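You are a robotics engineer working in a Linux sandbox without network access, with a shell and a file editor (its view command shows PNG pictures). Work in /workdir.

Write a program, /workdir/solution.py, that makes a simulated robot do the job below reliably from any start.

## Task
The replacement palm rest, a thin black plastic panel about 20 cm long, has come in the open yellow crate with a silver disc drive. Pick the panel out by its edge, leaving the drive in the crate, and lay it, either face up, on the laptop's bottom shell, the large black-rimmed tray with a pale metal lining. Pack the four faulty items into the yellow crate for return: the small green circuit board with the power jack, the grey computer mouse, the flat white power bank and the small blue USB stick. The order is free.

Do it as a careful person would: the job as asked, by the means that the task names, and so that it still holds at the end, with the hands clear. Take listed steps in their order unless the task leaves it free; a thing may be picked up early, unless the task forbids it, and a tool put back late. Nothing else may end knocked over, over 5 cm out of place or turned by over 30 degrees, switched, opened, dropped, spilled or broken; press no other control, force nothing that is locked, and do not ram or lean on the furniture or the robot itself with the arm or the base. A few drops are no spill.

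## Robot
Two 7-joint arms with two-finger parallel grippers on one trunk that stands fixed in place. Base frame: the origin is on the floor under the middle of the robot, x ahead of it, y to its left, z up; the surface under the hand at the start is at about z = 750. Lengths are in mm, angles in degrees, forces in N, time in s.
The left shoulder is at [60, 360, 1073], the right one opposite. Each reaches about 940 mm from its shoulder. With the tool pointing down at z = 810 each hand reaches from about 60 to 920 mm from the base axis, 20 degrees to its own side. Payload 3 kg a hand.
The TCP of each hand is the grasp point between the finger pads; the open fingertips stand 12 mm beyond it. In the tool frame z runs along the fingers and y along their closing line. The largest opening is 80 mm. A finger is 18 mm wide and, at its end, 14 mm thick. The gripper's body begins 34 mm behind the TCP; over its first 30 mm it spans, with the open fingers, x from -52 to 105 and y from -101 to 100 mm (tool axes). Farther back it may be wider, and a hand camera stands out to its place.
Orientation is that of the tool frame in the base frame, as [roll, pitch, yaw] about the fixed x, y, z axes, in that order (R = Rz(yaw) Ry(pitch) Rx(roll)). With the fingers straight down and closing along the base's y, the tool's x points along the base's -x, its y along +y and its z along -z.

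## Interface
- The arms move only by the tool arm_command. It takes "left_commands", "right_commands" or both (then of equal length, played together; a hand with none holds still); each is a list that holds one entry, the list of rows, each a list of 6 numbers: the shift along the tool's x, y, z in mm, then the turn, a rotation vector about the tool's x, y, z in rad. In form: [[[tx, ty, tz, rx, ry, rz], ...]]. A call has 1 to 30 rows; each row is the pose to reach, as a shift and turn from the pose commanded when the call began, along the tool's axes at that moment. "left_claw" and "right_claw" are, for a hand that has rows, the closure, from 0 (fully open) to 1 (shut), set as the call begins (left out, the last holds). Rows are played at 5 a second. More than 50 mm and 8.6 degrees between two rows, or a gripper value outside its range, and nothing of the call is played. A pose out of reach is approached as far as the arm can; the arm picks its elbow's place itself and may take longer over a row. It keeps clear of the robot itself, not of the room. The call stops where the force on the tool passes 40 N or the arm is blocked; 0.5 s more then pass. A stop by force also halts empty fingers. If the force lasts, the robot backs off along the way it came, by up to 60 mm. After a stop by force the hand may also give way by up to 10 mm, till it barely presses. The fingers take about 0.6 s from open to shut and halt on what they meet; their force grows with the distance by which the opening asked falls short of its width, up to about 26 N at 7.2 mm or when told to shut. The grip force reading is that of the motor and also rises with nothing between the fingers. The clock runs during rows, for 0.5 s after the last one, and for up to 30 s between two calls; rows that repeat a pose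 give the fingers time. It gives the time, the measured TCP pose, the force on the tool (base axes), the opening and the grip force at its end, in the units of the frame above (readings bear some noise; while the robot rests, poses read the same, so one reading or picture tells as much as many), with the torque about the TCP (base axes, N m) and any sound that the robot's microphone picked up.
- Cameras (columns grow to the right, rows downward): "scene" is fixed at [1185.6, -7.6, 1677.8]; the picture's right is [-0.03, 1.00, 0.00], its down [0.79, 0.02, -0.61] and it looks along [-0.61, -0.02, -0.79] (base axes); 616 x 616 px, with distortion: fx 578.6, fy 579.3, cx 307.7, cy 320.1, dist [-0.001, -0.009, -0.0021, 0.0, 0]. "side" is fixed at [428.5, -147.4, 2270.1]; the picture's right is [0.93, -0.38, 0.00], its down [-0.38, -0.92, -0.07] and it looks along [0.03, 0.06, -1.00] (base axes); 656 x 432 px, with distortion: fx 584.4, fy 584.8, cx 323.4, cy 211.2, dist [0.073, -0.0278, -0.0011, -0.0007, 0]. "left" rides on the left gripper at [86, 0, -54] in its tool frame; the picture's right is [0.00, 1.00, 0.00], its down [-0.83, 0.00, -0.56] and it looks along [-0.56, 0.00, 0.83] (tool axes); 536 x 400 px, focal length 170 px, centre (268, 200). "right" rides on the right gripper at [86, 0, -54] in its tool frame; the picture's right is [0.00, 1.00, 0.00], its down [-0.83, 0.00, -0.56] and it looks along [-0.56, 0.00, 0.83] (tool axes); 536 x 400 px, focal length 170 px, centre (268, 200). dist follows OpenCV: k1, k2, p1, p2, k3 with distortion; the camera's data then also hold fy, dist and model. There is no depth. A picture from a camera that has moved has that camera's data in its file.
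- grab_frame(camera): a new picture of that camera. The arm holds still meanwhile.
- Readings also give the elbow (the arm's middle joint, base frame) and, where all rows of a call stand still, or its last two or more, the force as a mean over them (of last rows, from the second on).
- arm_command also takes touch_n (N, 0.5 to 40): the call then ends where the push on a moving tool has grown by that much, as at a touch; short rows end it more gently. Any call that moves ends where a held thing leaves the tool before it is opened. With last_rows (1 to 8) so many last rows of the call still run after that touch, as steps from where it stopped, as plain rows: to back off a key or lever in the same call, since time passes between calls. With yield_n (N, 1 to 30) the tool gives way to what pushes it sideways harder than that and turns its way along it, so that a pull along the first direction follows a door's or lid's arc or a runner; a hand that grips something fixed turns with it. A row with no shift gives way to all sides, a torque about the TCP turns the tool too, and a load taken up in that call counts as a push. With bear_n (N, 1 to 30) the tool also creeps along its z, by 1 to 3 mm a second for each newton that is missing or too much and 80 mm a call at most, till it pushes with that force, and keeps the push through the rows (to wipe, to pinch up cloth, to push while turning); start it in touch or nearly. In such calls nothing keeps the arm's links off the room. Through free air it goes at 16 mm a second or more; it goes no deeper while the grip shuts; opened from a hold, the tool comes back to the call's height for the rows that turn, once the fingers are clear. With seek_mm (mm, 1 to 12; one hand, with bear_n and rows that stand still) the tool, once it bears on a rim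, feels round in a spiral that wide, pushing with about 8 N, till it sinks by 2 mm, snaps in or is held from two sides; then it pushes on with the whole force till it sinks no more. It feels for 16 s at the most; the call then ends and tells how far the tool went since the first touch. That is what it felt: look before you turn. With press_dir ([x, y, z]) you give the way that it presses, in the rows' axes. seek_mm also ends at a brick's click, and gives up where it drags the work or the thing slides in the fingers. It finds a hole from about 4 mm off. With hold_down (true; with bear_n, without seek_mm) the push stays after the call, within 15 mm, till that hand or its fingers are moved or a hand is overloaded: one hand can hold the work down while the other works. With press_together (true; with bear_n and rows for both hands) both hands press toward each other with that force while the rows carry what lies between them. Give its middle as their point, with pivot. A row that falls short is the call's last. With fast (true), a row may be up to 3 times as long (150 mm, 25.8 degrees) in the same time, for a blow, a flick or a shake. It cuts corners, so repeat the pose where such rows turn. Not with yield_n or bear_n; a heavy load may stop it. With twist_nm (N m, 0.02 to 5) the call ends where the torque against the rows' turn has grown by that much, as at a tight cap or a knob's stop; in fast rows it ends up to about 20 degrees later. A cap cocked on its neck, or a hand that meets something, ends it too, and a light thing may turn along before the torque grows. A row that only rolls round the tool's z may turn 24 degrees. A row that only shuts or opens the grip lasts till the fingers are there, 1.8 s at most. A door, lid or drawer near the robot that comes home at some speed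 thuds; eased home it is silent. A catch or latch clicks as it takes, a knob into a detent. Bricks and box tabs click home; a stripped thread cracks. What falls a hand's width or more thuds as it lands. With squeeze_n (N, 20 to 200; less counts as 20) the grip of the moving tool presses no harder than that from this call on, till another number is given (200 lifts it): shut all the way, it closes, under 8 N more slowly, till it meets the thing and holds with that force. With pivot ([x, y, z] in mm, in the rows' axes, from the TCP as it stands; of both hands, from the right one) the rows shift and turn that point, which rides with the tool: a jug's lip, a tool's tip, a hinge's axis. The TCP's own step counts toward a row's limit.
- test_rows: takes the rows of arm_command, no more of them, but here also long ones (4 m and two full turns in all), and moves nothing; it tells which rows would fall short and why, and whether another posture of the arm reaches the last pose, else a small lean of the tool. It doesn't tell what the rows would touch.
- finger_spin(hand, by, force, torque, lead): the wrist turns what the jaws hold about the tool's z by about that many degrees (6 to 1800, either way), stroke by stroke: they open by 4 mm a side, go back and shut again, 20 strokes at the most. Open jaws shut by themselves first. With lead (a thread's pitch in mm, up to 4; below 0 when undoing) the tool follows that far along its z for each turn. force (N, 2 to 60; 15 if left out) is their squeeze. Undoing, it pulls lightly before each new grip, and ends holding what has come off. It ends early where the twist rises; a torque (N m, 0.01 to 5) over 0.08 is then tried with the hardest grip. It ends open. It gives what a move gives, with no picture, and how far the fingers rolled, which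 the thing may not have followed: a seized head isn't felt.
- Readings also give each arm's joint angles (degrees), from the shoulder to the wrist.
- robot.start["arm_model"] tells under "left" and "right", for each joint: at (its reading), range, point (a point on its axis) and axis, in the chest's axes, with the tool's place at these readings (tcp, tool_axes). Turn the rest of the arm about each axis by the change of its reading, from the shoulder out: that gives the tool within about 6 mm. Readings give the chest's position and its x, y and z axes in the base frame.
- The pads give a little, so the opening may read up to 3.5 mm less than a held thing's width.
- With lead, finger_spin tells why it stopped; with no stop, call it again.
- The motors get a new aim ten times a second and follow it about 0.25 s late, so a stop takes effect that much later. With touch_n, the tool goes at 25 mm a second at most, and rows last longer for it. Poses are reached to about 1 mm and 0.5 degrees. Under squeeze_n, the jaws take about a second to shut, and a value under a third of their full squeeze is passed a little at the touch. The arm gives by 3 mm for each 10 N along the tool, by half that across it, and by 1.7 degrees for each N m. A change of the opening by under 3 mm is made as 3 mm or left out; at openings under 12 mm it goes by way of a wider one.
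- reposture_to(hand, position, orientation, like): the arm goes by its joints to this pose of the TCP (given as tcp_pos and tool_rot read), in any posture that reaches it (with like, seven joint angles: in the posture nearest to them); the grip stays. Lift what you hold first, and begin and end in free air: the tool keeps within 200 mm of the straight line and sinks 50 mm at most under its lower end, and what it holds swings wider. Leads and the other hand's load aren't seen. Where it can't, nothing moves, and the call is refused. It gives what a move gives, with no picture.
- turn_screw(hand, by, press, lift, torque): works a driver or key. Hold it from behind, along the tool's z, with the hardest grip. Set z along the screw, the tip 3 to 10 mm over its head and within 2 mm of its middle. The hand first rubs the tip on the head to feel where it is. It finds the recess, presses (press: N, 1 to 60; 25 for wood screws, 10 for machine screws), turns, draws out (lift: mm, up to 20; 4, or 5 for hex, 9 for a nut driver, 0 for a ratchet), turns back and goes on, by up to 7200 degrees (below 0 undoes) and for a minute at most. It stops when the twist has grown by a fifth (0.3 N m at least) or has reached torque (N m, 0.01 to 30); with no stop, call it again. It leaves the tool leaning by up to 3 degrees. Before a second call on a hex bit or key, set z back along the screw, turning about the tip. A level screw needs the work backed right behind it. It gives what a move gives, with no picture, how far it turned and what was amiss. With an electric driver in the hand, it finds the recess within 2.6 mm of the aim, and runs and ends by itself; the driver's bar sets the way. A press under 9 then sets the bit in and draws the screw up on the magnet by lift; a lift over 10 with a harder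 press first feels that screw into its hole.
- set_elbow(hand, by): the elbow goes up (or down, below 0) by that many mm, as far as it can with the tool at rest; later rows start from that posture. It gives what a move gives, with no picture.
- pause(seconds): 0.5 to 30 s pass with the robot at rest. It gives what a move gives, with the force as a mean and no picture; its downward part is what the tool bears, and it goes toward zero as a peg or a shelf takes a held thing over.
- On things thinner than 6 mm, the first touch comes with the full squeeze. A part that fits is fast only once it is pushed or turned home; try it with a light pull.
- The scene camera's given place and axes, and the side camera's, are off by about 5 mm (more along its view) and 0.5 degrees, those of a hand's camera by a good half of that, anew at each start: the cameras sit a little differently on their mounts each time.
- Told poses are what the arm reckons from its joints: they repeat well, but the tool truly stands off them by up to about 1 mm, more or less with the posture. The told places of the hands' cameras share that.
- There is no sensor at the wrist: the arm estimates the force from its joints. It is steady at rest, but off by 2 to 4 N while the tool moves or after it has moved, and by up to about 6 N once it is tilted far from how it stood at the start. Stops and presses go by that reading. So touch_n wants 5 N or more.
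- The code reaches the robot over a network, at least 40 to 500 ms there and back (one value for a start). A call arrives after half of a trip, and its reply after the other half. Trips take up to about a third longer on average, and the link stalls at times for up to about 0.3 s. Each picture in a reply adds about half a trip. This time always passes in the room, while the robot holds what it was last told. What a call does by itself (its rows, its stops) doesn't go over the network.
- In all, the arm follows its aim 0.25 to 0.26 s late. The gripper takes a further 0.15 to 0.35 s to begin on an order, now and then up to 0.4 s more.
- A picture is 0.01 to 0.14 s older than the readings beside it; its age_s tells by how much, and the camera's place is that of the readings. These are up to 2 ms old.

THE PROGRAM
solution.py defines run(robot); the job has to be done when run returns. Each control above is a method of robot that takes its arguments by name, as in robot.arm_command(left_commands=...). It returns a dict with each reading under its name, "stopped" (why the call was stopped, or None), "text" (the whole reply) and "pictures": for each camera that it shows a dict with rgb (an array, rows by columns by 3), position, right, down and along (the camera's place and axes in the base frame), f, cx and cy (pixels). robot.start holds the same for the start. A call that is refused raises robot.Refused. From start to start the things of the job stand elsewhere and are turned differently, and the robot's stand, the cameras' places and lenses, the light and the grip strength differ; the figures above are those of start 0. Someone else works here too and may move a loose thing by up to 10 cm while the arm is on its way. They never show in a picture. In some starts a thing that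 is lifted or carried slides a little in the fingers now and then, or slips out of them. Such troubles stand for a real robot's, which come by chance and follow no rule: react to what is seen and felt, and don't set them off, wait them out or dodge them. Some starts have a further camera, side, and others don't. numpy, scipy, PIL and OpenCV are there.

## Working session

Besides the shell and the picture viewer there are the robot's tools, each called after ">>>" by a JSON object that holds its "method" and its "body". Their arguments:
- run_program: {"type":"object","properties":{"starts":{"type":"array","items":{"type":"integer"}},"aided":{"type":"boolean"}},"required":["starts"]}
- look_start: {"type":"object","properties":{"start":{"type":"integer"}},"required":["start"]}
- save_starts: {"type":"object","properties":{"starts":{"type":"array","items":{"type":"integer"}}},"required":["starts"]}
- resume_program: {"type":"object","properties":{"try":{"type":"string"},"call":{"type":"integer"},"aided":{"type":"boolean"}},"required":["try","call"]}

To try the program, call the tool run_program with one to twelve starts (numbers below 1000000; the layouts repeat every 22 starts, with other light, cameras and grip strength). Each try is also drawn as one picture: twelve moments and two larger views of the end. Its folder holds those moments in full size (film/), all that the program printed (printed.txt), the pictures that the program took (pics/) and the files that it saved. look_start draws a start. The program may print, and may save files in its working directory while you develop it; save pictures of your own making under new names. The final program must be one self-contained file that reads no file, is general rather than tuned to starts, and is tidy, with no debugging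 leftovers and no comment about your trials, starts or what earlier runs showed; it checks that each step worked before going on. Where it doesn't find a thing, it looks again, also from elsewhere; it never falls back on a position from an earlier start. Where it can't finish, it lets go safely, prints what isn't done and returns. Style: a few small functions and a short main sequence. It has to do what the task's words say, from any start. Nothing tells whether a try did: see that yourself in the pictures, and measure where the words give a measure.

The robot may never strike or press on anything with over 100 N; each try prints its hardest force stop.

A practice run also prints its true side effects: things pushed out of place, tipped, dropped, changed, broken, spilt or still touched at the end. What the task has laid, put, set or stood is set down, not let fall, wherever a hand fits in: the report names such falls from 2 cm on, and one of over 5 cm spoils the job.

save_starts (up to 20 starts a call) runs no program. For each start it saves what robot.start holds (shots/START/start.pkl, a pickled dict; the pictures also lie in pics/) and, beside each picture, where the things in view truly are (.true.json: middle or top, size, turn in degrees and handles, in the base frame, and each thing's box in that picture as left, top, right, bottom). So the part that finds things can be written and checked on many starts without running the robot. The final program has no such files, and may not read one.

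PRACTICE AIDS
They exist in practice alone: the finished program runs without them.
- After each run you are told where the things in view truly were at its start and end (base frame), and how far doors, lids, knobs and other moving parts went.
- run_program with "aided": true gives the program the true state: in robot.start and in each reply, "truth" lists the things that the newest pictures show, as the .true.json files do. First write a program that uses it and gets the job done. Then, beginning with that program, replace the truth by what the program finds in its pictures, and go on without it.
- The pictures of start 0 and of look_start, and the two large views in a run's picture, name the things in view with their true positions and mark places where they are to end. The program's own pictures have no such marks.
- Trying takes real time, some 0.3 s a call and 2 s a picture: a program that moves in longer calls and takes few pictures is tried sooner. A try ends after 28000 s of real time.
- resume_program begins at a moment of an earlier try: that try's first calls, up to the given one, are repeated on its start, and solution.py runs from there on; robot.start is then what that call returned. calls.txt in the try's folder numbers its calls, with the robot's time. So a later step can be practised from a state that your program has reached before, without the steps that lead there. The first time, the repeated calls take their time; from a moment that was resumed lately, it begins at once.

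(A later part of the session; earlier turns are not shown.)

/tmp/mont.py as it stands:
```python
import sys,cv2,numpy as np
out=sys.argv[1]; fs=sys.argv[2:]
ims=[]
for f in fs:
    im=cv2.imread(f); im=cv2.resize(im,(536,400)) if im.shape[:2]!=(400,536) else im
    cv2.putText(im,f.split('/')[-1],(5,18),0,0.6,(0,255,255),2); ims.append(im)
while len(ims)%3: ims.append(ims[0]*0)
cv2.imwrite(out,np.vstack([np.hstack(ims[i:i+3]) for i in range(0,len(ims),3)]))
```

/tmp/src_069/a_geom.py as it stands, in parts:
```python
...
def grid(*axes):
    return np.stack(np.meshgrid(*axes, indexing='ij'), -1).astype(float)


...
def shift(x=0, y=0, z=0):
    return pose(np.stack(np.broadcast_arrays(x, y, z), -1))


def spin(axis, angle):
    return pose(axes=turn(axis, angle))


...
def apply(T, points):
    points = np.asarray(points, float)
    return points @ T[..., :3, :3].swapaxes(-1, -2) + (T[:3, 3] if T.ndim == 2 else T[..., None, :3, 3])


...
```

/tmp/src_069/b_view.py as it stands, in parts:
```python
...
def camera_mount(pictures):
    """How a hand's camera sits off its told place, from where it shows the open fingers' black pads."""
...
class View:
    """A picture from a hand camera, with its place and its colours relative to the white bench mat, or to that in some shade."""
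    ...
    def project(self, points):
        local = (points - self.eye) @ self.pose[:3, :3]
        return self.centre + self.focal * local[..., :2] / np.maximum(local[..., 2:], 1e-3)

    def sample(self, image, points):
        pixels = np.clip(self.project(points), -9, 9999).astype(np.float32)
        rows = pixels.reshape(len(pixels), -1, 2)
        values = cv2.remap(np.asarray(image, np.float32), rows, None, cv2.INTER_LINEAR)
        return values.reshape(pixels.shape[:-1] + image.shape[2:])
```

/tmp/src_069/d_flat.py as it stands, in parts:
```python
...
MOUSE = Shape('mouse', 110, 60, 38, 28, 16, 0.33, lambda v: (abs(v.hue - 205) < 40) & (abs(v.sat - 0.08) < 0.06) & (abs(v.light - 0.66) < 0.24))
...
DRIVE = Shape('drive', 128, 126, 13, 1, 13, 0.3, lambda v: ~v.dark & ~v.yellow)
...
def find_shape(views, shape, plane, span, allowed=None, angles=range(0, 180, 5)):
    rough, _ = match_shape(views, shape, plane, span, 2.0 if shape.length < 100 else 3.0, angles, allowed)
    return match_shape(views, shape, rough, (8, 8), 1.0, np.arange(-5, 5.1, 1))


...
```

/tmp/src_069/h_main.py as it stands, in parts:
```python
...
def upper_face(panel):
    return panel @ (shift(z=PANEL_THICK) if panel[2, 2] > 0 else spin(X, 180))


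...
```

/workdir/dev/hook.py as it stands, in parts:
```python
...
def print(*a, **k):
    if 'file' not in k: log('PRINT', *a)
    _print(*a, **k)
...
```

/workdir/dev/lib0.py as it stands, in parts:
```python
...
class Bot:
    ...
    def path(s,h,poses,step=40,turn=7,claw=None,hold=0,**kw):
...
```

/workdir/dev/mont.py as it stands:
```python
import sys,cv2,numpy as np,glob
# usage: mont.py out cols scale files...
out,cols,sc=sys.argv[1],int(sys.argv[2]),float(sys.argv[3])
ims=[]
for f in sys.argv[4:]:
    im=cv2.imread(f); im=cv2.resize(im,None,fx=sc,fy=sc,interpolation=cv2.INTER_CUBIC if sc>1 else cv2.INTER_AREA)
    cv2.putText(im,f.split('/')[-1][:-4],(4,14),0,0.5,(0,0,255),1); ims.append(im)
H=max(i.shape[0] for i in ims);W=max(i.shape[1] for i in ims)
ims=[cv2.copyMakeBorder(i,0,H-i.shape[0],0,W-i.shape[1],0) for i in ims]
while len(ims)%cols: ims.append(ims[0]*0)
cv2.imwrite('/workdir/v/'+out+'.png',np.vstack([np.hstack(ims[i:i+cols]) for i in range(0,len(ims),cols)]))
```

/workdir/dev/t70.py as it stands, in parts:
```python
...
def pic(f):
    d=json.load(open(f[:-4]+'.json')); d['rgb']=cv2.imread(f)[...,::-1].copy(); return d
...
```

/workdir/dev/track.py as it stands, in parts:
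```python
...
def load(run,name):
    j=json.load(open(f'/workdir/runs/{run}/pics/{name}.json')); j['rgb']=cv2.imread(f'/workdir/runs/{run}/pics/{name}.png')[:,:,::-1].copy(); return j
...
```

View /workdir/runs/076_start272/film.png

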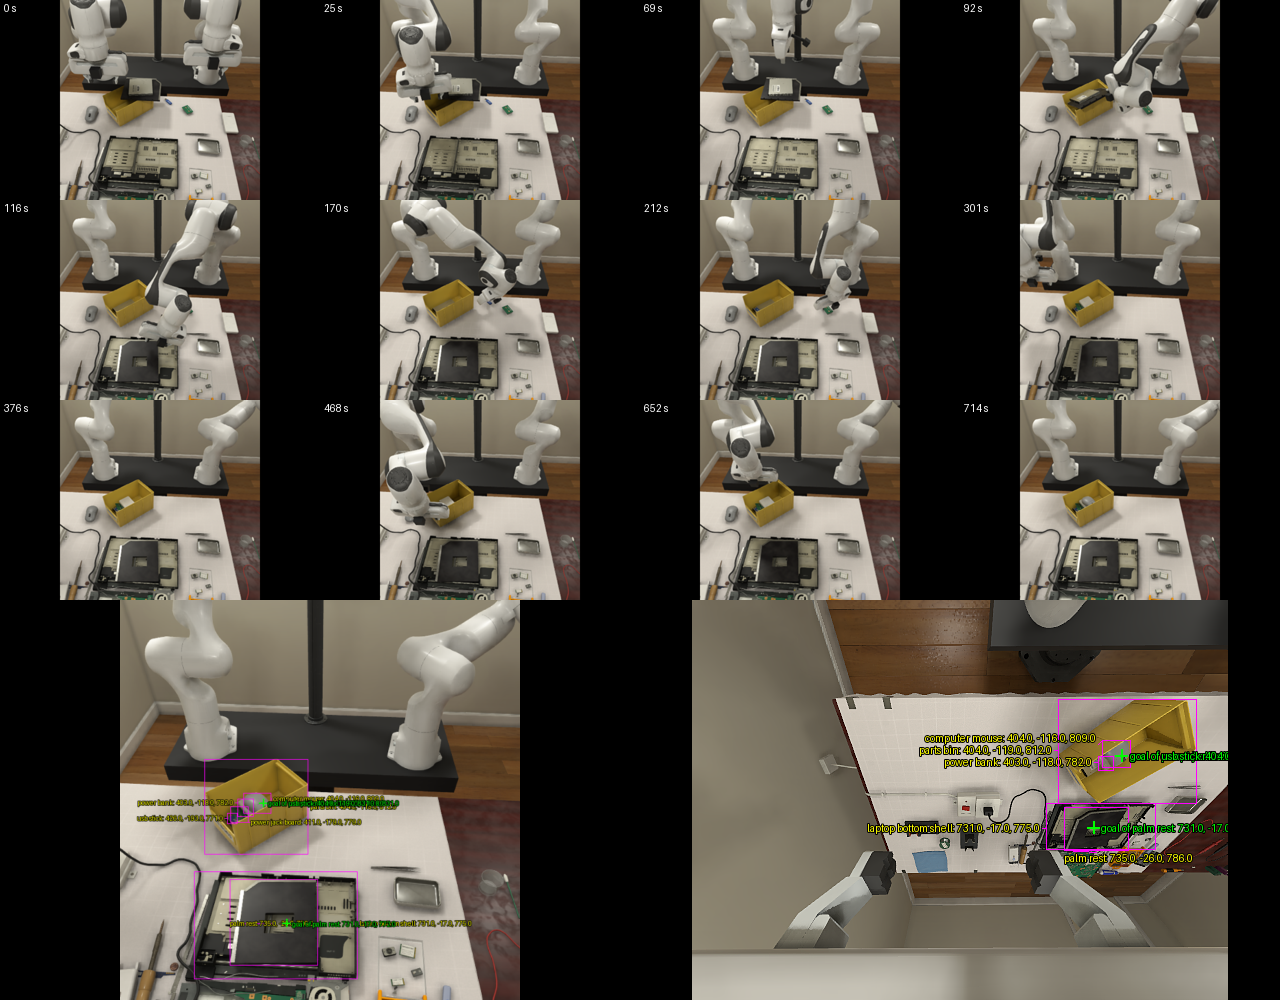

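```bash
cd /workdir; cat > dev/t72.py <<'E'
from t70 import *
import pickle,os
from dataclasses import replace
for f in sorted(glob.glob('/tmp/t71_*.pkl'),key=lambda f:int(f.split('start')[1][:3])%22):
    m,fs,crate,panel,sup=pickle.load(open(f,'rb'))
    views=[S.View(pic(g),m['left' if 'left' in g else 'right']) for g in fs]
    face=S.upper_face(panel); out=[]
    for col in (S.DRIVE.colour, lambda v:~v.yellow*np.clip(v.light*8-1.6,0,1), lambda v:~v.yellow&(v.light>0.25)):
        place,score=S.find_shape(views,replace(S.DRIVE,colour=col),face,(50,50),angles=range(0,90,3)); out.append(round(float(score),2))
    v=views[-1]
    li=v.sample(v.light,S.apply(place,S.grid(np.arange(-55,56,5.),np.arange(-55,56,5.),[13])[:,:,0]))
    pl=v.sample(v.light,S.apply(face,S.grid([-80,80],np.arange(-55,56,5.),[0])[:,:,0]))
    print(f[9:-4],int(f.split('start')[1][:3])%22,out,'drive',np.percentile(li,[10,50,90]).round(2),'panel',np.percentile(pl,[10,50,90]).round(2),flush=True)
E
OMP_NUM_THREADS=1 python3 dev/t72.py; ls runs/076_start272/pics | grep png | tail -75 | tr '\n' ' '
```

```text
046_start243 1 [0.07, 0.11, 0.11] drive [0.15 0.18 0.43] panel [0.15 0.34 0.64]
040_start221 1 [0.07, 0.11, 0.1] drive [0.15 0.18 0.45] panel [0.14 0.3  0.53]
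069_start265 1 [0.07, 0.11, 0.11] drive [0.13 0.16 0.44] panel [0.12 0.29 0.55]
037_start208 10 [0.05, 0.06, 0.06] drive [0.1  0.12 0.35] panel [0.06 0.09 0.11]
076_start274 10 [0.04, 0.06, 0.06] drive [0.1  0.12 0.37] panel [0.06 0.09 0.11]
045_start230 10 [0.05, 0.06, 0.06] drive [0.1  0.12 0.37] panel [0.05 0.1  0.12]
051_start252 10 [0.05, 0.06, 0.06] drive [0.1  0.13 0.37] panel [0.06 0.11 0.14]
051_start253 11 [0.62, 0.62, 0.62] drive [0.62 0.72 0.85] panel [0.1  0.22 0.46]
037_start209 11 [0.65, 0.65, 0.65] drive [0.69 0.82 0.96] panel [0.1  0.24 0.53]
045_start231 11 [0.63, 0.63, 0.63] drive [0.62 0.75 0.83] panel [0.09 0.18 0.37]
076_start275 11 [0.59, 0.59, 0.59] drive [0.66 0.78 0.89] panel [0.09 0.24 0.6 ]
051_start254 12 [0.81, 0.81, 0.81] drive [0.59 0.63 0.69] panel [0.11 0.15 0.32]
045_start232 12 [0.81, 0.81, 0.81] drive [0.61 0.66 0.72] panel [0.12 0.17 0.4 ]
076_start276 12 [0.77, 0.77, 0.77] drive [0.6  0.63 0.68] panel [0.12 0.17 0.38]
037_start210 12 [0.81, 0.81, 0.81] drive [0.6  0.63 0.68] panel [0.11 0.18 0.35]
040_start213 15 [0.36, 0.6, 0.6] drive [0.27 0.34 0.62] panel [0.09 0.19 0.3 ]
069_start257 15 [0.45, 0.6, 0.6] drive [0.26 0.32 0.59] panel [0.07 0.2  0.27]
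046_start235 15 [0.41, 0.62, 0.62] drive [0.29 0.37 0.66] panel [0.1  0.22 0.31]
076_start279 15 [0.3, 0.6, 0.6] drive [0.25 0.32 0.59] panel [0.07 0.16 0.27]
069_start258 16 [0.53, 0.53, 0.53] drive [0.41 0.44 0.58] panel [0.08 0.27 0.5 ]
046_start236 16 [0.53, 0.53, 0.53] drive [0.46 0.52 0.73] panel [0.1  0.3  0.55]
040_start214 16 [0.54, 0.54, 0.54] drive [0.45 0.49 0.68] panel [0.09 0.28 0.53]
069_start261 19 [0.63, 0.63, 0.63] drive [0.4  0.43 0.65] panel [0.09 0.14 0.45]
041_start217 19 [0.24, 0.29, 0.29] drive [0.32 0.6  0.78] panel [0.28 0.39 0.74]
040_start217 19 [0.68, 0.68, 0.68] drive [0.42 0.45 0.68] panel [0.1  0.13 0.49]
046_start239 19 [0.63, 0.63, 0.63] drive [0.41 0.45 0.65] panel [0.09 0.13 0.48]
173_right.png 177_left.png 180_left.png 182_left.png 184_left.png 186_left.png 188_left.png 191_left.png 195_left.png 197_left.png 199_left.png 204_right.png 206_right.png 210_left.png 215_right.png 217_right.png 222_left.png 227_right.png 229_right.png 233_left.png 235_left.png 238_left.png 240_left.png 243_left.png 246_left.png 248_left.png 250_left.png 255_right.png 259_left.png 264_right.png 266_right.png 270_left.png 274_right.png 276_right.png 281_left.png 283_left.png 285_left.png 287_left.png 290_left.png 293_left.png 295_left.png 298_left.png 302_right.png 306_left.png 312_right.png 314_right.png 317_right.png 321_right.png 324_right.png 326_right.png 328_right.png 331_right.png 333_right.png 335_right.png 337_right.png 339_right.png 343_left.png 345_left.png 347_left.png 350_left.png 352_left.png 354_left.png 357_left.png 360_left.png 362_left.png 364_left.png 369_right.png 371_right.png 375_left.png 379_right.png 381_right.png 384_right.png 389_right.png 397_right.png 399_right.png 
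```

```bash
cd /workdir; ls runs/076_start272/pics | grep png | head -48 | tail -22 | tr '\n' ' '; cat > dev/t73.py <<'E'
from t70 import *
run='runs/076_start272'
fs=sorted(f for f in glob.glob(run+'/pics/*.png') if 'left' in f or 'right' in f)
L=[f for f in fs if 'left' in f]; R=[f for f in fs if 'right' in f]
m={'left':S.camera_mount([pic(f) for f in L[:4]]),'right':S.camera_mount([pic(f) for f in R[:4]])}
for f in R[1:]:
    v=S.View(pic(f),m['right'])
    P=S.shift(457,-330,750)
    uv=v.project(np.array([457,-330,770.]))
    if not (0<uv[0]<536 and 0<uv[1]<310): continue
    place,score=S.find_shape([v],S.MOUSE,P,(20,20))
    pts=S.apply(P@S.spin(S.Z,4.),S.grid(np.arange(-40,41,5.),np.arange(-20,21,5.),[25])[:,:,0])
    print(f[-13:],v.eye.round(),round(float(score),2),place[:2,3].round(),'col',v.sample(S.MOUSE.colour(v),pts).mean().round(2),*[np.percentile(v.sample(c,pts),[15,50,85]).round(2) for c in (v.hue,v.sat,v.light)])
E
OMP_NUM_THREADS=1 python3 dev/t73.py
```

```text
120_left.png 126_left.png 134_left.png 137_left.png 140_left.png 146_left.png 155_left.png 160_right.png 162_right.png 164_right.png 166_right.png 169_right.png 171_right.png 173_right.png 177_left.png 180_left.png 182_left.png 184_left.png 186_left.png 188_left.png 191_left.png 195_left.png 016_right.png [ 404. -330. 1196.] 0.72 [ 458. -330.] col 0.91 [177.22 188.98 196.39] [0.03 0.03 0.04] [0.5  0.55 0.59]
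018_right.png [ 539. -168. 1104.] 0.29 [ 469. -330.] col 0.54 [  0.   195.6  202.27] [0.   0.04 0.05] [0.   0.58 0.66]
022_right.png [ 362.  -91. 1158.] 0.0 [ 431. -356.] col 0.0 [25.17 27.67 29.85] [0.05 0.05 0.06] [0.62 0.69 0.74]
025_right.png [ 271.  -98. 1142.] 0.0 [ 431. -356.] col 0.0 [ 10.39  38.29 344.97] [0.02 0.03 0.04] [0.6  0.66 0.7 ]
028_right.png [ 364. -163. 1165.] 0.0 [ 431. -356.] col 0.0 [11.78 16.2  20.06] [0.03 0.04 0.04] [0.6  0.66 0.72]
031_right.png [ 415. -309. 1130.] 0.7 [ 456. -329.] col 0.96 [193.06 198.39 201.64] [0.03 0.04 0.05] [0.61 0.67 0.71]
078_right.png [ 270.  -97. 1142.] 0.42 [ 460. -336.] col 0.71 [175.68 208.14 214.64] [0.02 0.03 0.03] [0.59 0.66 0.7 ]
081_right.png [ 364. -163. 1165.] 0.0 [ 431. -356.] col 0.0 [285.61 308.43 327.69] [0.01 0.01 0.02] [0.59 0.65 0.7 ]
083_right.png [ 416. -309. 1131.] 0.76 [ 456. -328.] col 0.96 [195.01 199.5  202.96] [0.04 0.04 0.05] [0.61 0.68 0.73]
086_right.png [ 425. -178. 1075.] 0.0 [ 458. -332.] col 0.0 [242.17 260.74 285.63] [0.01 0.01 0.02] [0.6  0.67 0.73]
103_right.png [ 387. -223.  998.] 0.0 [ 431. -356.] col 0.0 [35.99 37.68 39.16] [0.07 0.08 0.08] [0.62 0.72 0.77]
112_right.png [ 392. -164. 1076.] 0.73 [ 459. -332.] col 0.95 [192.89 198.23 201.35] [0.04 0.05 0.05] [0.58 0.66 0.71]
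160_right.png [ 384. -331. 1069.] 0.0 [ 431. -356.] col 0.0 [ 7.5  12.5  17.66] [0.03 0.04 0.04] [0.56 0.62 0.66]
162_right.png [ 347. -450. 1069.] 0.0 [ 431. -356.] col 0.0 [ 6.14 11.95 92.52] [0.03 0.03 0.04] [0.57 0.63 0.68]
164_right.png [ 347. -151. 1069.] 0.0 [ 431. -356.] col 0.0 [277.28 296.74 320.01] [0.01 0.01 0.02] [0.56 0.64 0.67]
166_right.png [ 606. -449. 1072.] 0.59 [ 455. -329.] col 0.8 [175.61 198.3  205.28] [0.02 0.03 0.04] [0.54 0.59 0.64]
169_right.png [ 400. -331. 1068.] 0.0 [ 431. -356.] col 0.0 [29.18 31.12 32.96] [0.06 0.06 0.07] [0.58 0.64 0.68]
171_right.png [ 606. -149. 1069.] 0.56 [ 455. -335.] col 0.75 [185.57 200.04 207.4 ] [0.02 0.03 0.03] [0.49 0.58 0.64]
173_right.png [ 401. -333. 1067.] 0.0 [ 431. -356.] col 0.0 [26.85 29.39 31.35] [0.05 0.06 0.06] [0.57 0.63 0.67]
204_right.png [ 359. -321. 1068.] 0.0 [ 431. -356.] col 0.0 [29.32 31.31 33.33] [0.06 0.06 0.07] [0.6  0.68 0.72]
206_right.png [ 345. -150. 1069.] 0.0 [ 431. -356.] col 0.0 [290.62 310.71 327.11] [0.01 0.02 0.02] [0.56 0.64 0.68]
215_right.png [ 606. -149. 1067.] 0.0 [ 431. -356.] col 0.0 [120.6  327.73 345.99] [0.01 0.02 0.02] [0.55 0.63 0.7 ]
217_right.png [ 347. -451. 1069.] 0.0 [ 431. -356.] col 0.0 [31.83 33.82 35.6 ] [0.06 0.07 0.07] [0.6  0.65 0.69]
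227_right.png [ 607. -450. 1069.] 0.64 [ 456. -329.] col 0.88 [196.72 204.2  208.74] [0.03 0.04 0.04] [0.56 0.64 0.68]
229_right.png [ 401. -350. 1069.] 0.0 [ 431. -356.] col 0.0 [293.39 326.23 343.48] [0.01 0.02 0.02] [0.52 0.58 0.61]
255_right.png [ 347. -151. 1070.] 0.0 [ 431. -356.] col 0.0 [28.93 31.31 33.18] [0.06 0.06 0.07] [0.6  0.67 0.71]
264_right.png [ 609. -150. 1069.] 0.01 [ 455. -335.] col 0.01 [240.72 256.26 283.43] [0.01 0.01 0.02] [0.57 0.63 0.72]
266_right.png [ 345. -451. 1067.] 0.0 [ 431. -356.] col 0.0 [35.24 37.02 38.28] [0.08 0.08 0.09] [0.59 0.65 0.68]
274_right.png [ 607. -452. 1070.] 0.62 [ 455. -329.] col 0.92 [194.2  201.59 204.99] [0.04 0.05 0.05] [0.59 0.67 0.71]
276_right.png [ 400. -351. 1070.] 0.0 [ 431. -356.] col 0.0 [13.61 19.32 23.12] [0.03 0.04 0.05] [0.54 0.59 0.62]
302_right.png [ 348. -151. 1067.] 0.0 [ 431. -356.] col 0.0 [318.32 338.47 346.57] [0.02 0.02 0.03] [0.56 0.63 0.67]
312_right.png [ 606. -149. 1069.] 0.66 [ 455. -335.] col 0.92 [198.68 203.52 207.98] [0.03 0.04 0.04] [0.58 0.65 0.73]
314_right.png [ 401. -329. 1069.] 0.77 [ 457. -330.] col 0.94 [185.7  193.46 198.07] [0.03 0.03 0.04] [0.51 0.56 0.59]
317_right.png [ 417. -326.  909.] 0.0 [ 431. -356.] col 0.0 [ 10.23  21.81 262.08] [0.01 0.02 0.02] [0.48 0.55 0.63]
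321_right.png [ 274.  -97. 1143.] 0.0 [ 431. -356.] col 0.0 [20.01 23.33 26.45] [0.04 0.05 0.06] [0.62 0.69 0.72]
324_right.png [ 370. -162. 1165.] 0.0 [ 431. -356.] col 0.0 [ 6.79 12.26 89.13] [0.03 0.03 0.04] [0.6  0.67 0.72]
326_right.png [ 421. -307. 1131.] 0.0 [ 431. -356.] col 0.0 [276.64 301.3  328.35] [0.01 0.01 0.02] [0.62 0.68 0.73]
328_right.png [ 383. -330. 1070.] 0.0 [ 431. -356.] col 0.0 [ 20.67 332.09 350.57] [0.02 0.02 0.03] [0.53 0.58 0.61]
331_right.png [ 346. -451. 1069.] 0.0 [ 431. -356.] col 0.0 [34.62 36.38 37.89] [0.07 0.08 0.09] [0.58 0.63 0.67]
333_right.png [ 346. -149. 1068.] 0.0 [ 431. -356.] col 0.0 [37.08 38.46 39.87] [0.08 0.08 0.09] [0.59 0.67 0.71]
335_right.png [ 606. -451. 1067.] 0.65 [ 455. -329.] col 0.91 [195.7  200.69 204.36] [0.04 0.05 0.05] [0.59 0.67 0.71]
337_right.png [ 402. -351. 1069.] 0.0 [ 431. -356.] col 0.0 [22.87 26.13 28.32] [0.04 0.05 0.06] [0.54 0.59 0.63]
339_right.png [ 605. -149. 1069.] 0.0 [ 431. -356.] col 0.0 [34.81 36.95 38.32] [0.07 0.07 0.08] [0.63 0.7  0.79]
369_right.png [ 387. -150. 1077.] 0.3 [ 458. -336.] col 0.67 [204.67 213.05 219.81] [0.02 0.02 0.03] [0.56 0.63 0.68]
371_right.png [ 425. -337. 1076.] 0.0 [ 431. -356.] col 0.0 [ 15.03 318.84 351.13] [0.02 0.02 0.03] [0.52 0.6  0.64]
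379_right.png [ 558. -151. 1056.] 0.52 [ 470. -331.] col 0.84 [185.46 199.43 202.89] [0.03 0.05 0.05] [0.45 0.63 0.74]
381_right.png [ 441. -331. 1076.] 0.75 [ 457. -330.] col 0.89 [194.91 202.02 206.87] [0.02 0.03 0.03] [0.52 0.6  0.65]
384_right.png [ 416. -326.  909.] 0.0 [ 431. -356.] col 0.0 [ 80.02 319.83 342.63] [0.01 0.01 0.02] [0.46 0.54 0.61]
389_right.png [ 350. -166.  999.] 0.0 [ 431. -356.] col 0.0 [ 20.32 180.68 200.62] [0.01 0.03 0.05] [1.   1.02 1.05]
397_right.png [ 356. -199. 1065.] 0.0 [ 431. -356.] col 0.0 [ 38.86  53.17 231.48] [0.01 0.04 0.06] [1. 1. 1.]
399_right.png [ 332. -137. 1065.] 0.0 [ 431. -356.] col 0.0 [ 26.31  61.94 227.61] [0.   0.   0.01] [0.94 0.98 1.  ]
```

```bash
cd /workdir; R=runs/076_start272/pics; python3 /tmp/mont.py v/m272.png $R/160_right.png $R/166_right.png $R/169_right.png $R/314_right.png $R/317_right.png $R/381_right.png; python3 - <<'E'
import cv2,numpy as np,json,sys
sys.path.insert(0,'dev')
from t70 import *
for n in '160 166 169 314 317 381'.split():
    p=pic(f'runs/076_start272/pics/{n}_right.png'); v=S.View(p,np.zeros(6))
    w=(np.float32(p['rgb']).sum((0,1))/v.rgb.sum((0,1)))
    pts=S.apply(S.shift(457,-330,750),S.grid(np.arange(-40,41,5.),np.arange(-20,21,5.),[25])[:,:,0])
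    mat=S.apply(S.shift(400,-430,750),S.grid(np.arange(-40,41,5.),np.arange(-20,21,5.),[0])[:,:,0])
    print(n,'white',w.round(1),'mouse',v.sample(p['rgb'],pts).mean((0,1)).round(1),'mat',v.sample(p['rgb'],mat).mean((0,1)).round(1))
E
```

```text
160 white [254.9 254.3 241.3] mouse [156.2 151.4 142.6] mat [254.8 254.8 243.5]
166 white [246.  232.4 214.9] mouse [139.  134.3 125.4] mat [194.8 192.7 180.9]
169 white [255.  254.8 248.1] mouse [159.3 154.4 145.3] mat [254.8 254.8 252.5]
314 white [250.7 236.2 219.8] mouse [132.5 128.1 120.1] mat [254.1 239.9 223.7]
317 white [254.6 250.  236. ] mouse [139.4 135.2 127.1] mat [249.7 234.8 217.9]
381 white [251.2 239.  222.3] mouse [142.3 137.8 129.5] mat [254.6 245.2 228.7]
```

View /workdir/v/m272.png

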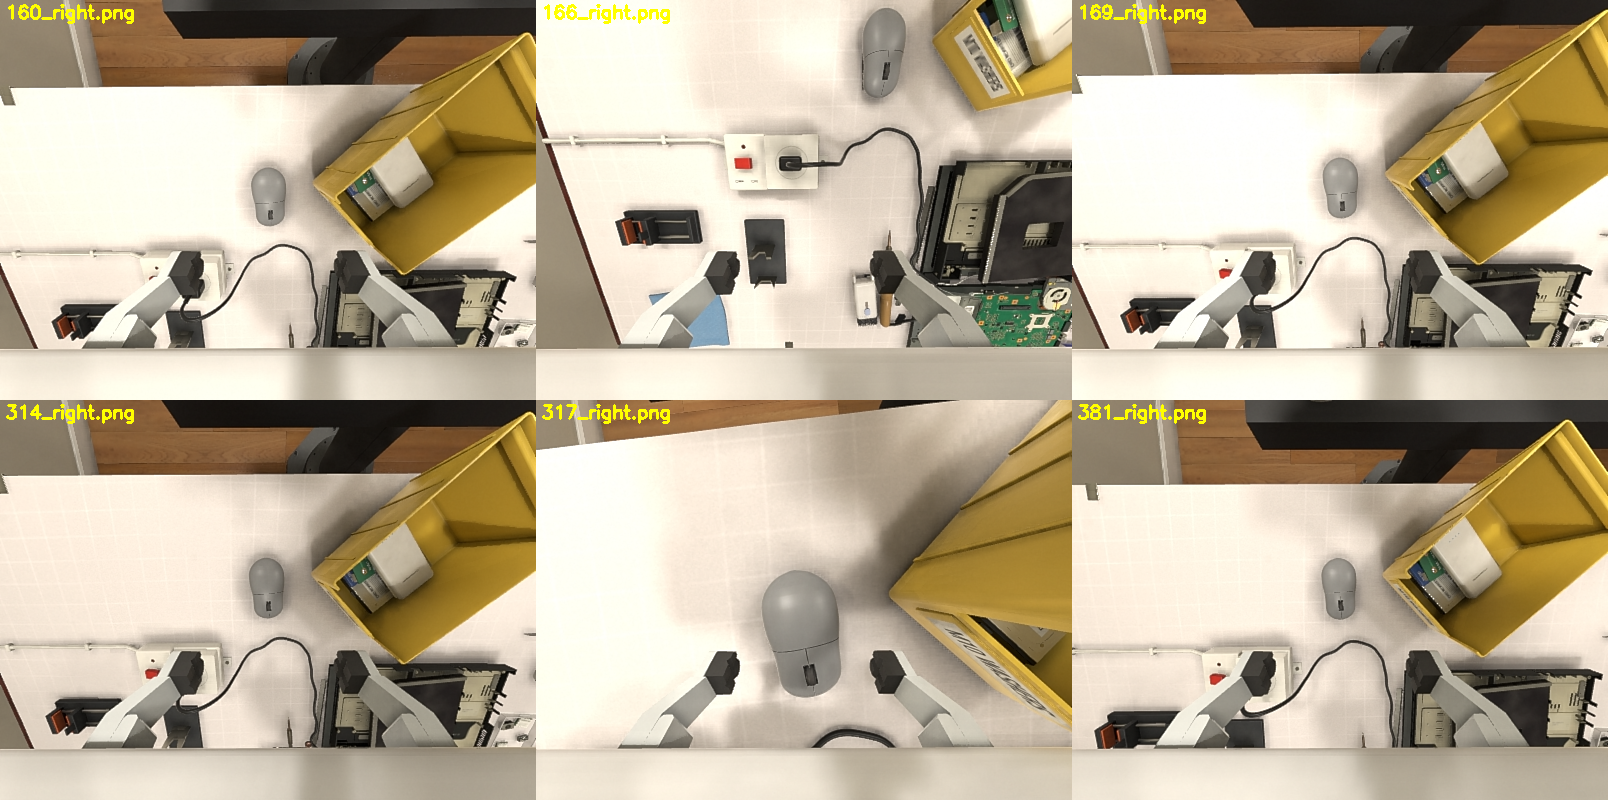

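```bash
cd /workdir; cp solution.py /tmp/final_076.py; cp -r src /tmp/src_076; cat > dev/t74.py <<'E'
from t70 import *
import os
for run in sorted(glob.glob('runs/*_start*')):
    out=[]
    for h in ('left','right'):
        fs=sorted(glob.glob(run+f'/pics/*_{h}.png'))
        if len(fs)<10: continue
        c=[]
        for f in fs[::2]:
            im=cv2.imread(f)[:310]
            p=im[(im.min(2)>0.7*im.max(2))&(im.min(2)>110)]
            c.append((p.max(1)>=253).mean() if len(p) else 0)
        out.append((round(float(np.median(c)),2),round(float(max(c)),2)))
    if out and max(o[1] for o in out)>0.15: print(run,out,flush=True)
E
python3 dev/t74.py; cat src/g_pack.py
```

```text
runs/020_start13 [(0.01, 0.5), (0.0, 0.0)]
runs/020_start22 [(0.4, 0.47), (0.0, 0.0)]
runs/021_start22 [(0.4, 0.48)]
runs/023_start13 [(0.02, 0.19), (0.0, 0.0)]
runs/023_start7 [(0.01, 0.16), (0.0, 0.0)]
runs/024_start22 [(0.38, 0.47), (0.0, 0.01)]
runs/024_start46 [(0.0, 0.0), (0.01, 0.18)]
runs/027_start70 [(0.13, 0.36), (0.0, 0.0)]
runs/032_start138 [(0.0, 0.21), (0.0, 0.06)]
runs/032_start148 [(0.0, 0.26), (0.0, 0.04)]
runs/032_start153 [(0.0, 0.0), (0.0, 0.18)]
runs/033_start138 [(0.01, 0.21)]
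runs/033_start155 [(0.01, 0.23), (0.0, 0.0)]
runs/033_start159 [(0.05, 0.54), (0.0, 0.02)]
runs/034_start170 [(0.13, 0.45), (0.0, 0.02)]
runs/034_start171 [(0.17, 0.36), (0.0, 0.0)]
runs/034_start175 [(0.01, 0.45), (0.0, 0.01)]
runs/035_start183 [(0.16, 0.32), (0.0, 0.03)]
runs/035_start184 [(0.0, 0.16), (0.0, 0.01)]
runs/037_start206 [(0.05, 0.64), (0.0, 0.0)]
runs/040_start216 [(0.01, 0.18), (0.0, 0.01)]
runs/046_start235 [(0.02, 0.27), (0.0, 0.0)]
runs/046_start242 [(0.0, 0.3), (0.0, 0.0)]
runs/051_start247 [(0.0, 0.18), (0.0, 0.0)]
runs/051_start248 [(0.02, 0.25), (0.0, 0.06)]
runs/069_start256 [(0.02, 0.43), (0.0, 0.06)]
runs/069_start258 [(0.0, 0.22), (0.0, 0.01)]
runs/069_start259 [(0.0, 0.17), (0.0, 0.0)]
runs/069_start263 [(0.32, 0.46), (0.01, 0.25)]
runs/076_start272 [(0.0, 0.06), (0.5, 0.63)]

# ---------------------------------------------------------------- the faulty items

def level_under(points, solids, margin=0):
    """The height in the crate of whatever lies under each point, or within a margin of it."""
    level = np.full(points.shape[:-1], CRATE_FLOOR)
    for T, half in solids:
        over = np.all(abs(apply(inv(T), points))[..., :2] < half[:2] + margin, -1)
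        level = np.where(over, np.maximum(level, T[2, 3] + half[2]), level)
    return level


@functools.cache
def deepest_poses(opening):
    """Tool poses in the crate's frame with the gripper along it and the camera over a side wall, each as deep as it goes."""
    wall, across, along, pitch = combinations([0, 180], np.arange(-20, 45, 4), np.arange(-71, 2, 6), [0, 8, 16, 24])
    tools, heights = shift(y=along) @ spin(Z, wall) @ shift(-across) @ DOWN @ spin(Y, pitch), np.arange(18, 80, 2)[:, None]
    walls = [(T, half + [3, 2, 0]) for T, half in (block(low, high) for low, high in CRATE_WALLS)]
    floor = ((clearance(shift(z=heights) @ tools, hand(opening), walls) < 0.5) * heights).max(0) + 2
    return (shift(z=floor.clip(18)) @ tools)[floor < 78]


def stow_paths(scene, shape, grips):
    """For each grip, the best tool path down into the crate with the camera over either side wall; and their costs."""
    _, half = shape.solid(np.eye(4))
    opening = min(round(2 * half @ abs(grips[0, :3, 1])) + 8, 80)
    tools, packed = deepest_poses(opening), scene.packed.values()
    places, fingers = tools @ inv(grips)[:, None], apply(tools, grid([-10, 10], [-opening / 2 - 17, opening / 2 + 17], [12]).reshape(-1, 3))
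    corners = apply(places, grid([-1, -0.5, 0, 0.5, 1], [-1, 0, 1], [0, 2]).reshape(-1, 3) * half)
    middles, under = (places @ pose(half * Z))[..., :3, 3], level_under(corners, packed)
    early = np.maximum((under - corners[..., 2]).max(-1), (level_under(fingers, packed) - fingers[..., 2]).max(-1)).clip(0)
    fall = middles[..., 2] + early - half[2] - level_under(middles, packed, -12 if shape.height > 30 else 0)
    room = CRATE_INSIDE - abs(corners[..., 0]).max(-1)
    tight, slopes = half[0] > CRATE_INSIDE - 5, np.degrees(np.arcsin(places[..., 2, 0]))
    cost = 0.2 * fall + 2 * (fall - 16).clip(0) + 0.1 * abs(slopes) + 0.25 * under.max(-1) + 0.15 * np.ptp(under, axis=-1)
    across, along = (33, -65) if half[0] < 40 else (0, 0)
    cost += 0.3 * abs(abs(middles[..., 0]) - across) + 0.25 * abs(middles[..., 1] - along)
    cost[room < (-1.5 if tight else 5)] = np.inf
    best = np.stack([np.argsort(np.where(side * tools[:, 0, 0] > 0, cost, np.inf))[:, :10] for side in (-1, 1)], 1)
    chosen = np.arange(len(grips))[:, None, None], best
    steeper = tight * (np.copysign(np.maximum(abs(slopes[chosen]), 34), slopes[chosen]) - slopes[chosen])
    entries = places[chosen] @ pose(half * Z) @ spin(Y, -steeper) @ pose(-half * Z) @ grips[:, None, None]
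    spare = np.maximum(early[chosen], (level_under(corners[chosen], packed, 10) - corners[chosen][..., 2]).max(-1)) + 6
    inward = np.minimum((17 - room[chosen]).clip(0), abs(middles[chosen][..., 0]))
    entries = scene.crate @ shift(-inward * np.sign(middles[chosen][..., 0]), 0, spare + 2 * inward + 1.2 * abs(steeper)) @ entries
    ends = scene.crate @ tools[best]
    paths = np.concatenate([blend(raised(entries, HOVER), entries, 6), blend(entries, shift(z=spare) @ ends, 2), ends[..., None, :, :]], -3)
    way_in = clearance(paths[..., 2:8, :, :], hand(opening), scene.walls()).min(-1)
    cost = np.where(way_in > 2, cost[chosen] + (5 - way_in).clip(0), np.inf)
    return paths[(*np.indices(cost.shape[:2]), cost.argmin(-1))][:, :, 3:], cost.min(-1)


def carry_paths(scene, shape, starts, ends, grips):
    """Tool paths from one place to above another, bowed away from the robot and the bench's edge, that hold the thing
    no higher than need be to pass the others and the crate's rim."""
    bow = (460 - (starts + ends)[:, 0, 3] / 2).clip(0, 0.35 * norm((ends - starts)[:, :2, 3], axis=1))
    tools = shift(np.outer(bow, np.sin(np.linspace(0, np.pi, 15)))) @ np.concatenate([starts[:, None], blend(starts, ends, 14)], 1)
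    lowest = apply(tools @ inv(grips)[:, None], grid([-1, 1], [-1, 1], [0]).reshape(-1, 3) * shape.solid(np.eye(4))[1])[..., 2].min(-1)
    wanted = np.interp(scene.gap(tools[..., :3, 3]), [125, 200], [TABLE + CRATE_RIM + 22, TABLE + 55])
    return shift(z=wanted - np.minimum(lowest, tools[..., 2, 3] - 15)) @ tools


def pack_paths(scene, shape):
    """Tool paths that come down round the thing, carry it and lower it into the crate; their costs; and its width in each grip."""
    paths, costs, widths = [], [], []
    place = scene.places[shape]
    for quarter, width, length in ((0, shape.width, shape.length), (90, shape.length + shape.plug, shape.width)):
        if width > 70:
            continue
        reach = np.clip(length / 2 - max(9, 1.4 * shape.radius), 0, 30)
        yaw, along, pitch = combinations([quarter, quarter + 180], np.linspace(-reach, reach, 1 + 2 * int(reach / 7)), [-12, 0, 15, 30, 45])
        tips = spin(Z, yaw) @ shift(along, 0, max(2.5, shape.height - 41) + 9 * abs(np.sin(np.radians(pitch))))
        aims = DOWN @ spin(Y, pitch) @ shift(z=-12)
        stows, stowing = stow_paths(scene, shape, tips @ aims)
        for skew in (0, -15, 15, -30, 30) if width < 45 and length < 70 else (0, -10, 10) if width < 65 else (0,):
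            tools = place @ tips @ spin(Z, skew) @ aims
            ways = np.concatenate([raised(tools, HOVER)[:, None], blend(raised(tools, HOVER), tools, 8)], 1)
            parts = hand(min(width + 30, 80))
            room = np.minimum(clearance(ways, parts, scene.solids(but=shape)[1:]).min(1), 3 * clearance(tools, parts, [shape.solid(place)]) + (width > 45) * abs(skew))
            cost = 0.12 * abs(pitch) + 0.1 * abs(along) + 0.3 * abs(skew) + 0.08 * quarter + (15 - room).clip(0)
            cost += (-clearance(tools, parts, scene.clutter())).clip(0, 15)
            off_the_end = abs(along) + width / 2 * np.tan(np.radians(abs(skew))) > length / 2 - 7
            cost[(room < 3) | (clearance(tools, parts, [BENCH]) < 2) | off_the_end] = np.inf
            for side in (0, 1):
                carries = carry_paths(scene, shape, tools, stows[:, side, 0], tips @ aims)
                paths += list(np.concatenate([ways, blend(tools, carries[:, 0], 3)[:, :2], carries, stows[:, side]], 1))
                costs += list(cost + stowing[:, side] + 0.02 * norm(offset(tools, stows[:, side, 0])[:, 3:], axis=1))
                widths += [width] * len(tools)
    return paths, costs, widths


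def pick(arms, scene, shape):
    """Grip a thing on the bench; gives the arm and its path from there into the crate."""
    paths, costs, widths = pack_paths(scene, shape)
    arm, n = approach(arms, paths, costs, scene.solids())
    tool, width, play = paths[n][8], widths[n], 8 + 0.55 * shape.height
    arm.follow([shift(z=min(shape.height, 45) + 15) @ tool], 25)
    place, score = find_shape([arm.view()], shape, scene.places[shape], (play, 12), angles=(-5, 0, 5))
    if arm.doubt < 2 and (score < 0.3 * shape.sure or np.any(abs(offset(place, scene.places[shape])) > [play, 7, 1, 1, 1, 8])):
        raise Setback(f'the {shape.name} has moved')
    if width < 50:
        arm.grip(width + 30)
    if arm.feel([tool]) and arm.pose[2, 3] > tool[2, 3] + 0.3 * min(shape.height, 20):
        raise Setback(f'the fingers came down on something beside the {shape.name}')
    arm.way_back, squeeze = paths[n][:7:-1], max(width - 18, 0)
    if not squeeze + 5 < arm.grip(squeeze) < width + 10:
        raise Setback(f'the fingers missed the {shape.name}')
    return arm, paths[n][11:]


def stow(arm, scene, shape, path):
    """Carry the held thing over the crate, lower it until it rests or the hand goes no deeper, and let it go."""
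    held = arm.width
    arm.follow(path[:15], 30, 8)
    scene.crate, above, entry, level, end = check_crate(arm, scene) @ [scene.crate, *path[[14, -4, -2, -1]]]
    arm.feel([entry, level, end])
    if arm.pose[2, 3] > TABLE + CRATE_RIM - 25:
        raise Setback(f'the {shape.name} caught on the way into the crate')
    if arm.width < min(held - 8, held / 2):
        raise Slip(f'the {shape.name} slipped out')
    del scene.places[shape]
    arm.grip(min(arm.width + 10, 80))
    arm.follow([shift(z=10) @ arm.pose, raised(shift(z=10) @ entry, arm.pose[2, 3] + 10), above], 20, 5)
    arm.grip(80)


def drag_paths(scene, shape):
    """Tool paths that set the shut fingers on top of the thing and draw it along the bench into the open; and their costs."""
    place, others = scene.places[shape], scene.solids(but=shape)[1:]
    heading, far = combinations(range(0, 360, 15), [50, 80, 110, 140])
    moves = pose(far[:, None] * turn(Z, heading)[:, :, 0])
    ends, sweep = (moves @ place)[:, :3, 3], clearance(blend(place, moves @ place, 6), [shape.solid(np.eye(4))], others)
    cost = (130 - scene.gap(ends)).clip(0) + 0.5 * (50 - sweep[:, -1]) + 2 * (5 - sweep).clip(0).sum(1) + 0.1 * far
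    cost[abs(ends[:, 0] - 450) > max(abs(place[0, 3] - 450) + 5, 70)] = np.inf
    along, across, yaw, pitch = combinations([-0.25, 0, 0.25], [-0.2, 0, 0.2], range(0, 360, 30), [-15, 0, 30, 55])
    tips = place @ shift(along * shape.length, across * shape.width, shape.height)
    tools = tips @ spin(Z, yaw) @ DOWN @ spin(Y, pitch) @ shift(9 * np.sign(pitch), 0, -12)
    paths, costs = [], []
    for n in np.argsort(cost)[:3]:
        ways = np.concatenate([raised(tools, HOVER)[:, None], blend(raised(tools, HOVER), tools, 8), blend(tools, moves[n] @ tools, 5)], 1)
        room = clearance(ways, hand(0), [BENCH, *others]).min(1)
        paths += list(ways)
        costs += list(np.where(room > 2, 0.2 * cost[n] + 20 * abs(along) + 30 * abs(across) + 0.08 * abs(pitch) + (8 - room).clip(0), np.inf))
    return paths, costs


def drag(arms, scene, shape):
    """Draw a thing that the hand can't get round away from what is in the way."""
    paths, costs = drag_paths(scene, shape)
    arm, n = approach(arms, paths, costs, scene.solids())
    start, arm.way_back = paths[n][8], None
    move = paths[n][-1] @ inv(start)
    arm.grip(0)
    arm.follow([shift(z=20) @ start], 25)
    if arm.feel([shift(z=-0.6 * shape.height) @ start]):
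        pressed = shift(z=-2.5) @ arm.pose
        arm.follow([pressed, move @ pressed], 8)
        scene.places[shape] = move @ scene.places[shape]
    arm.let_go()
```

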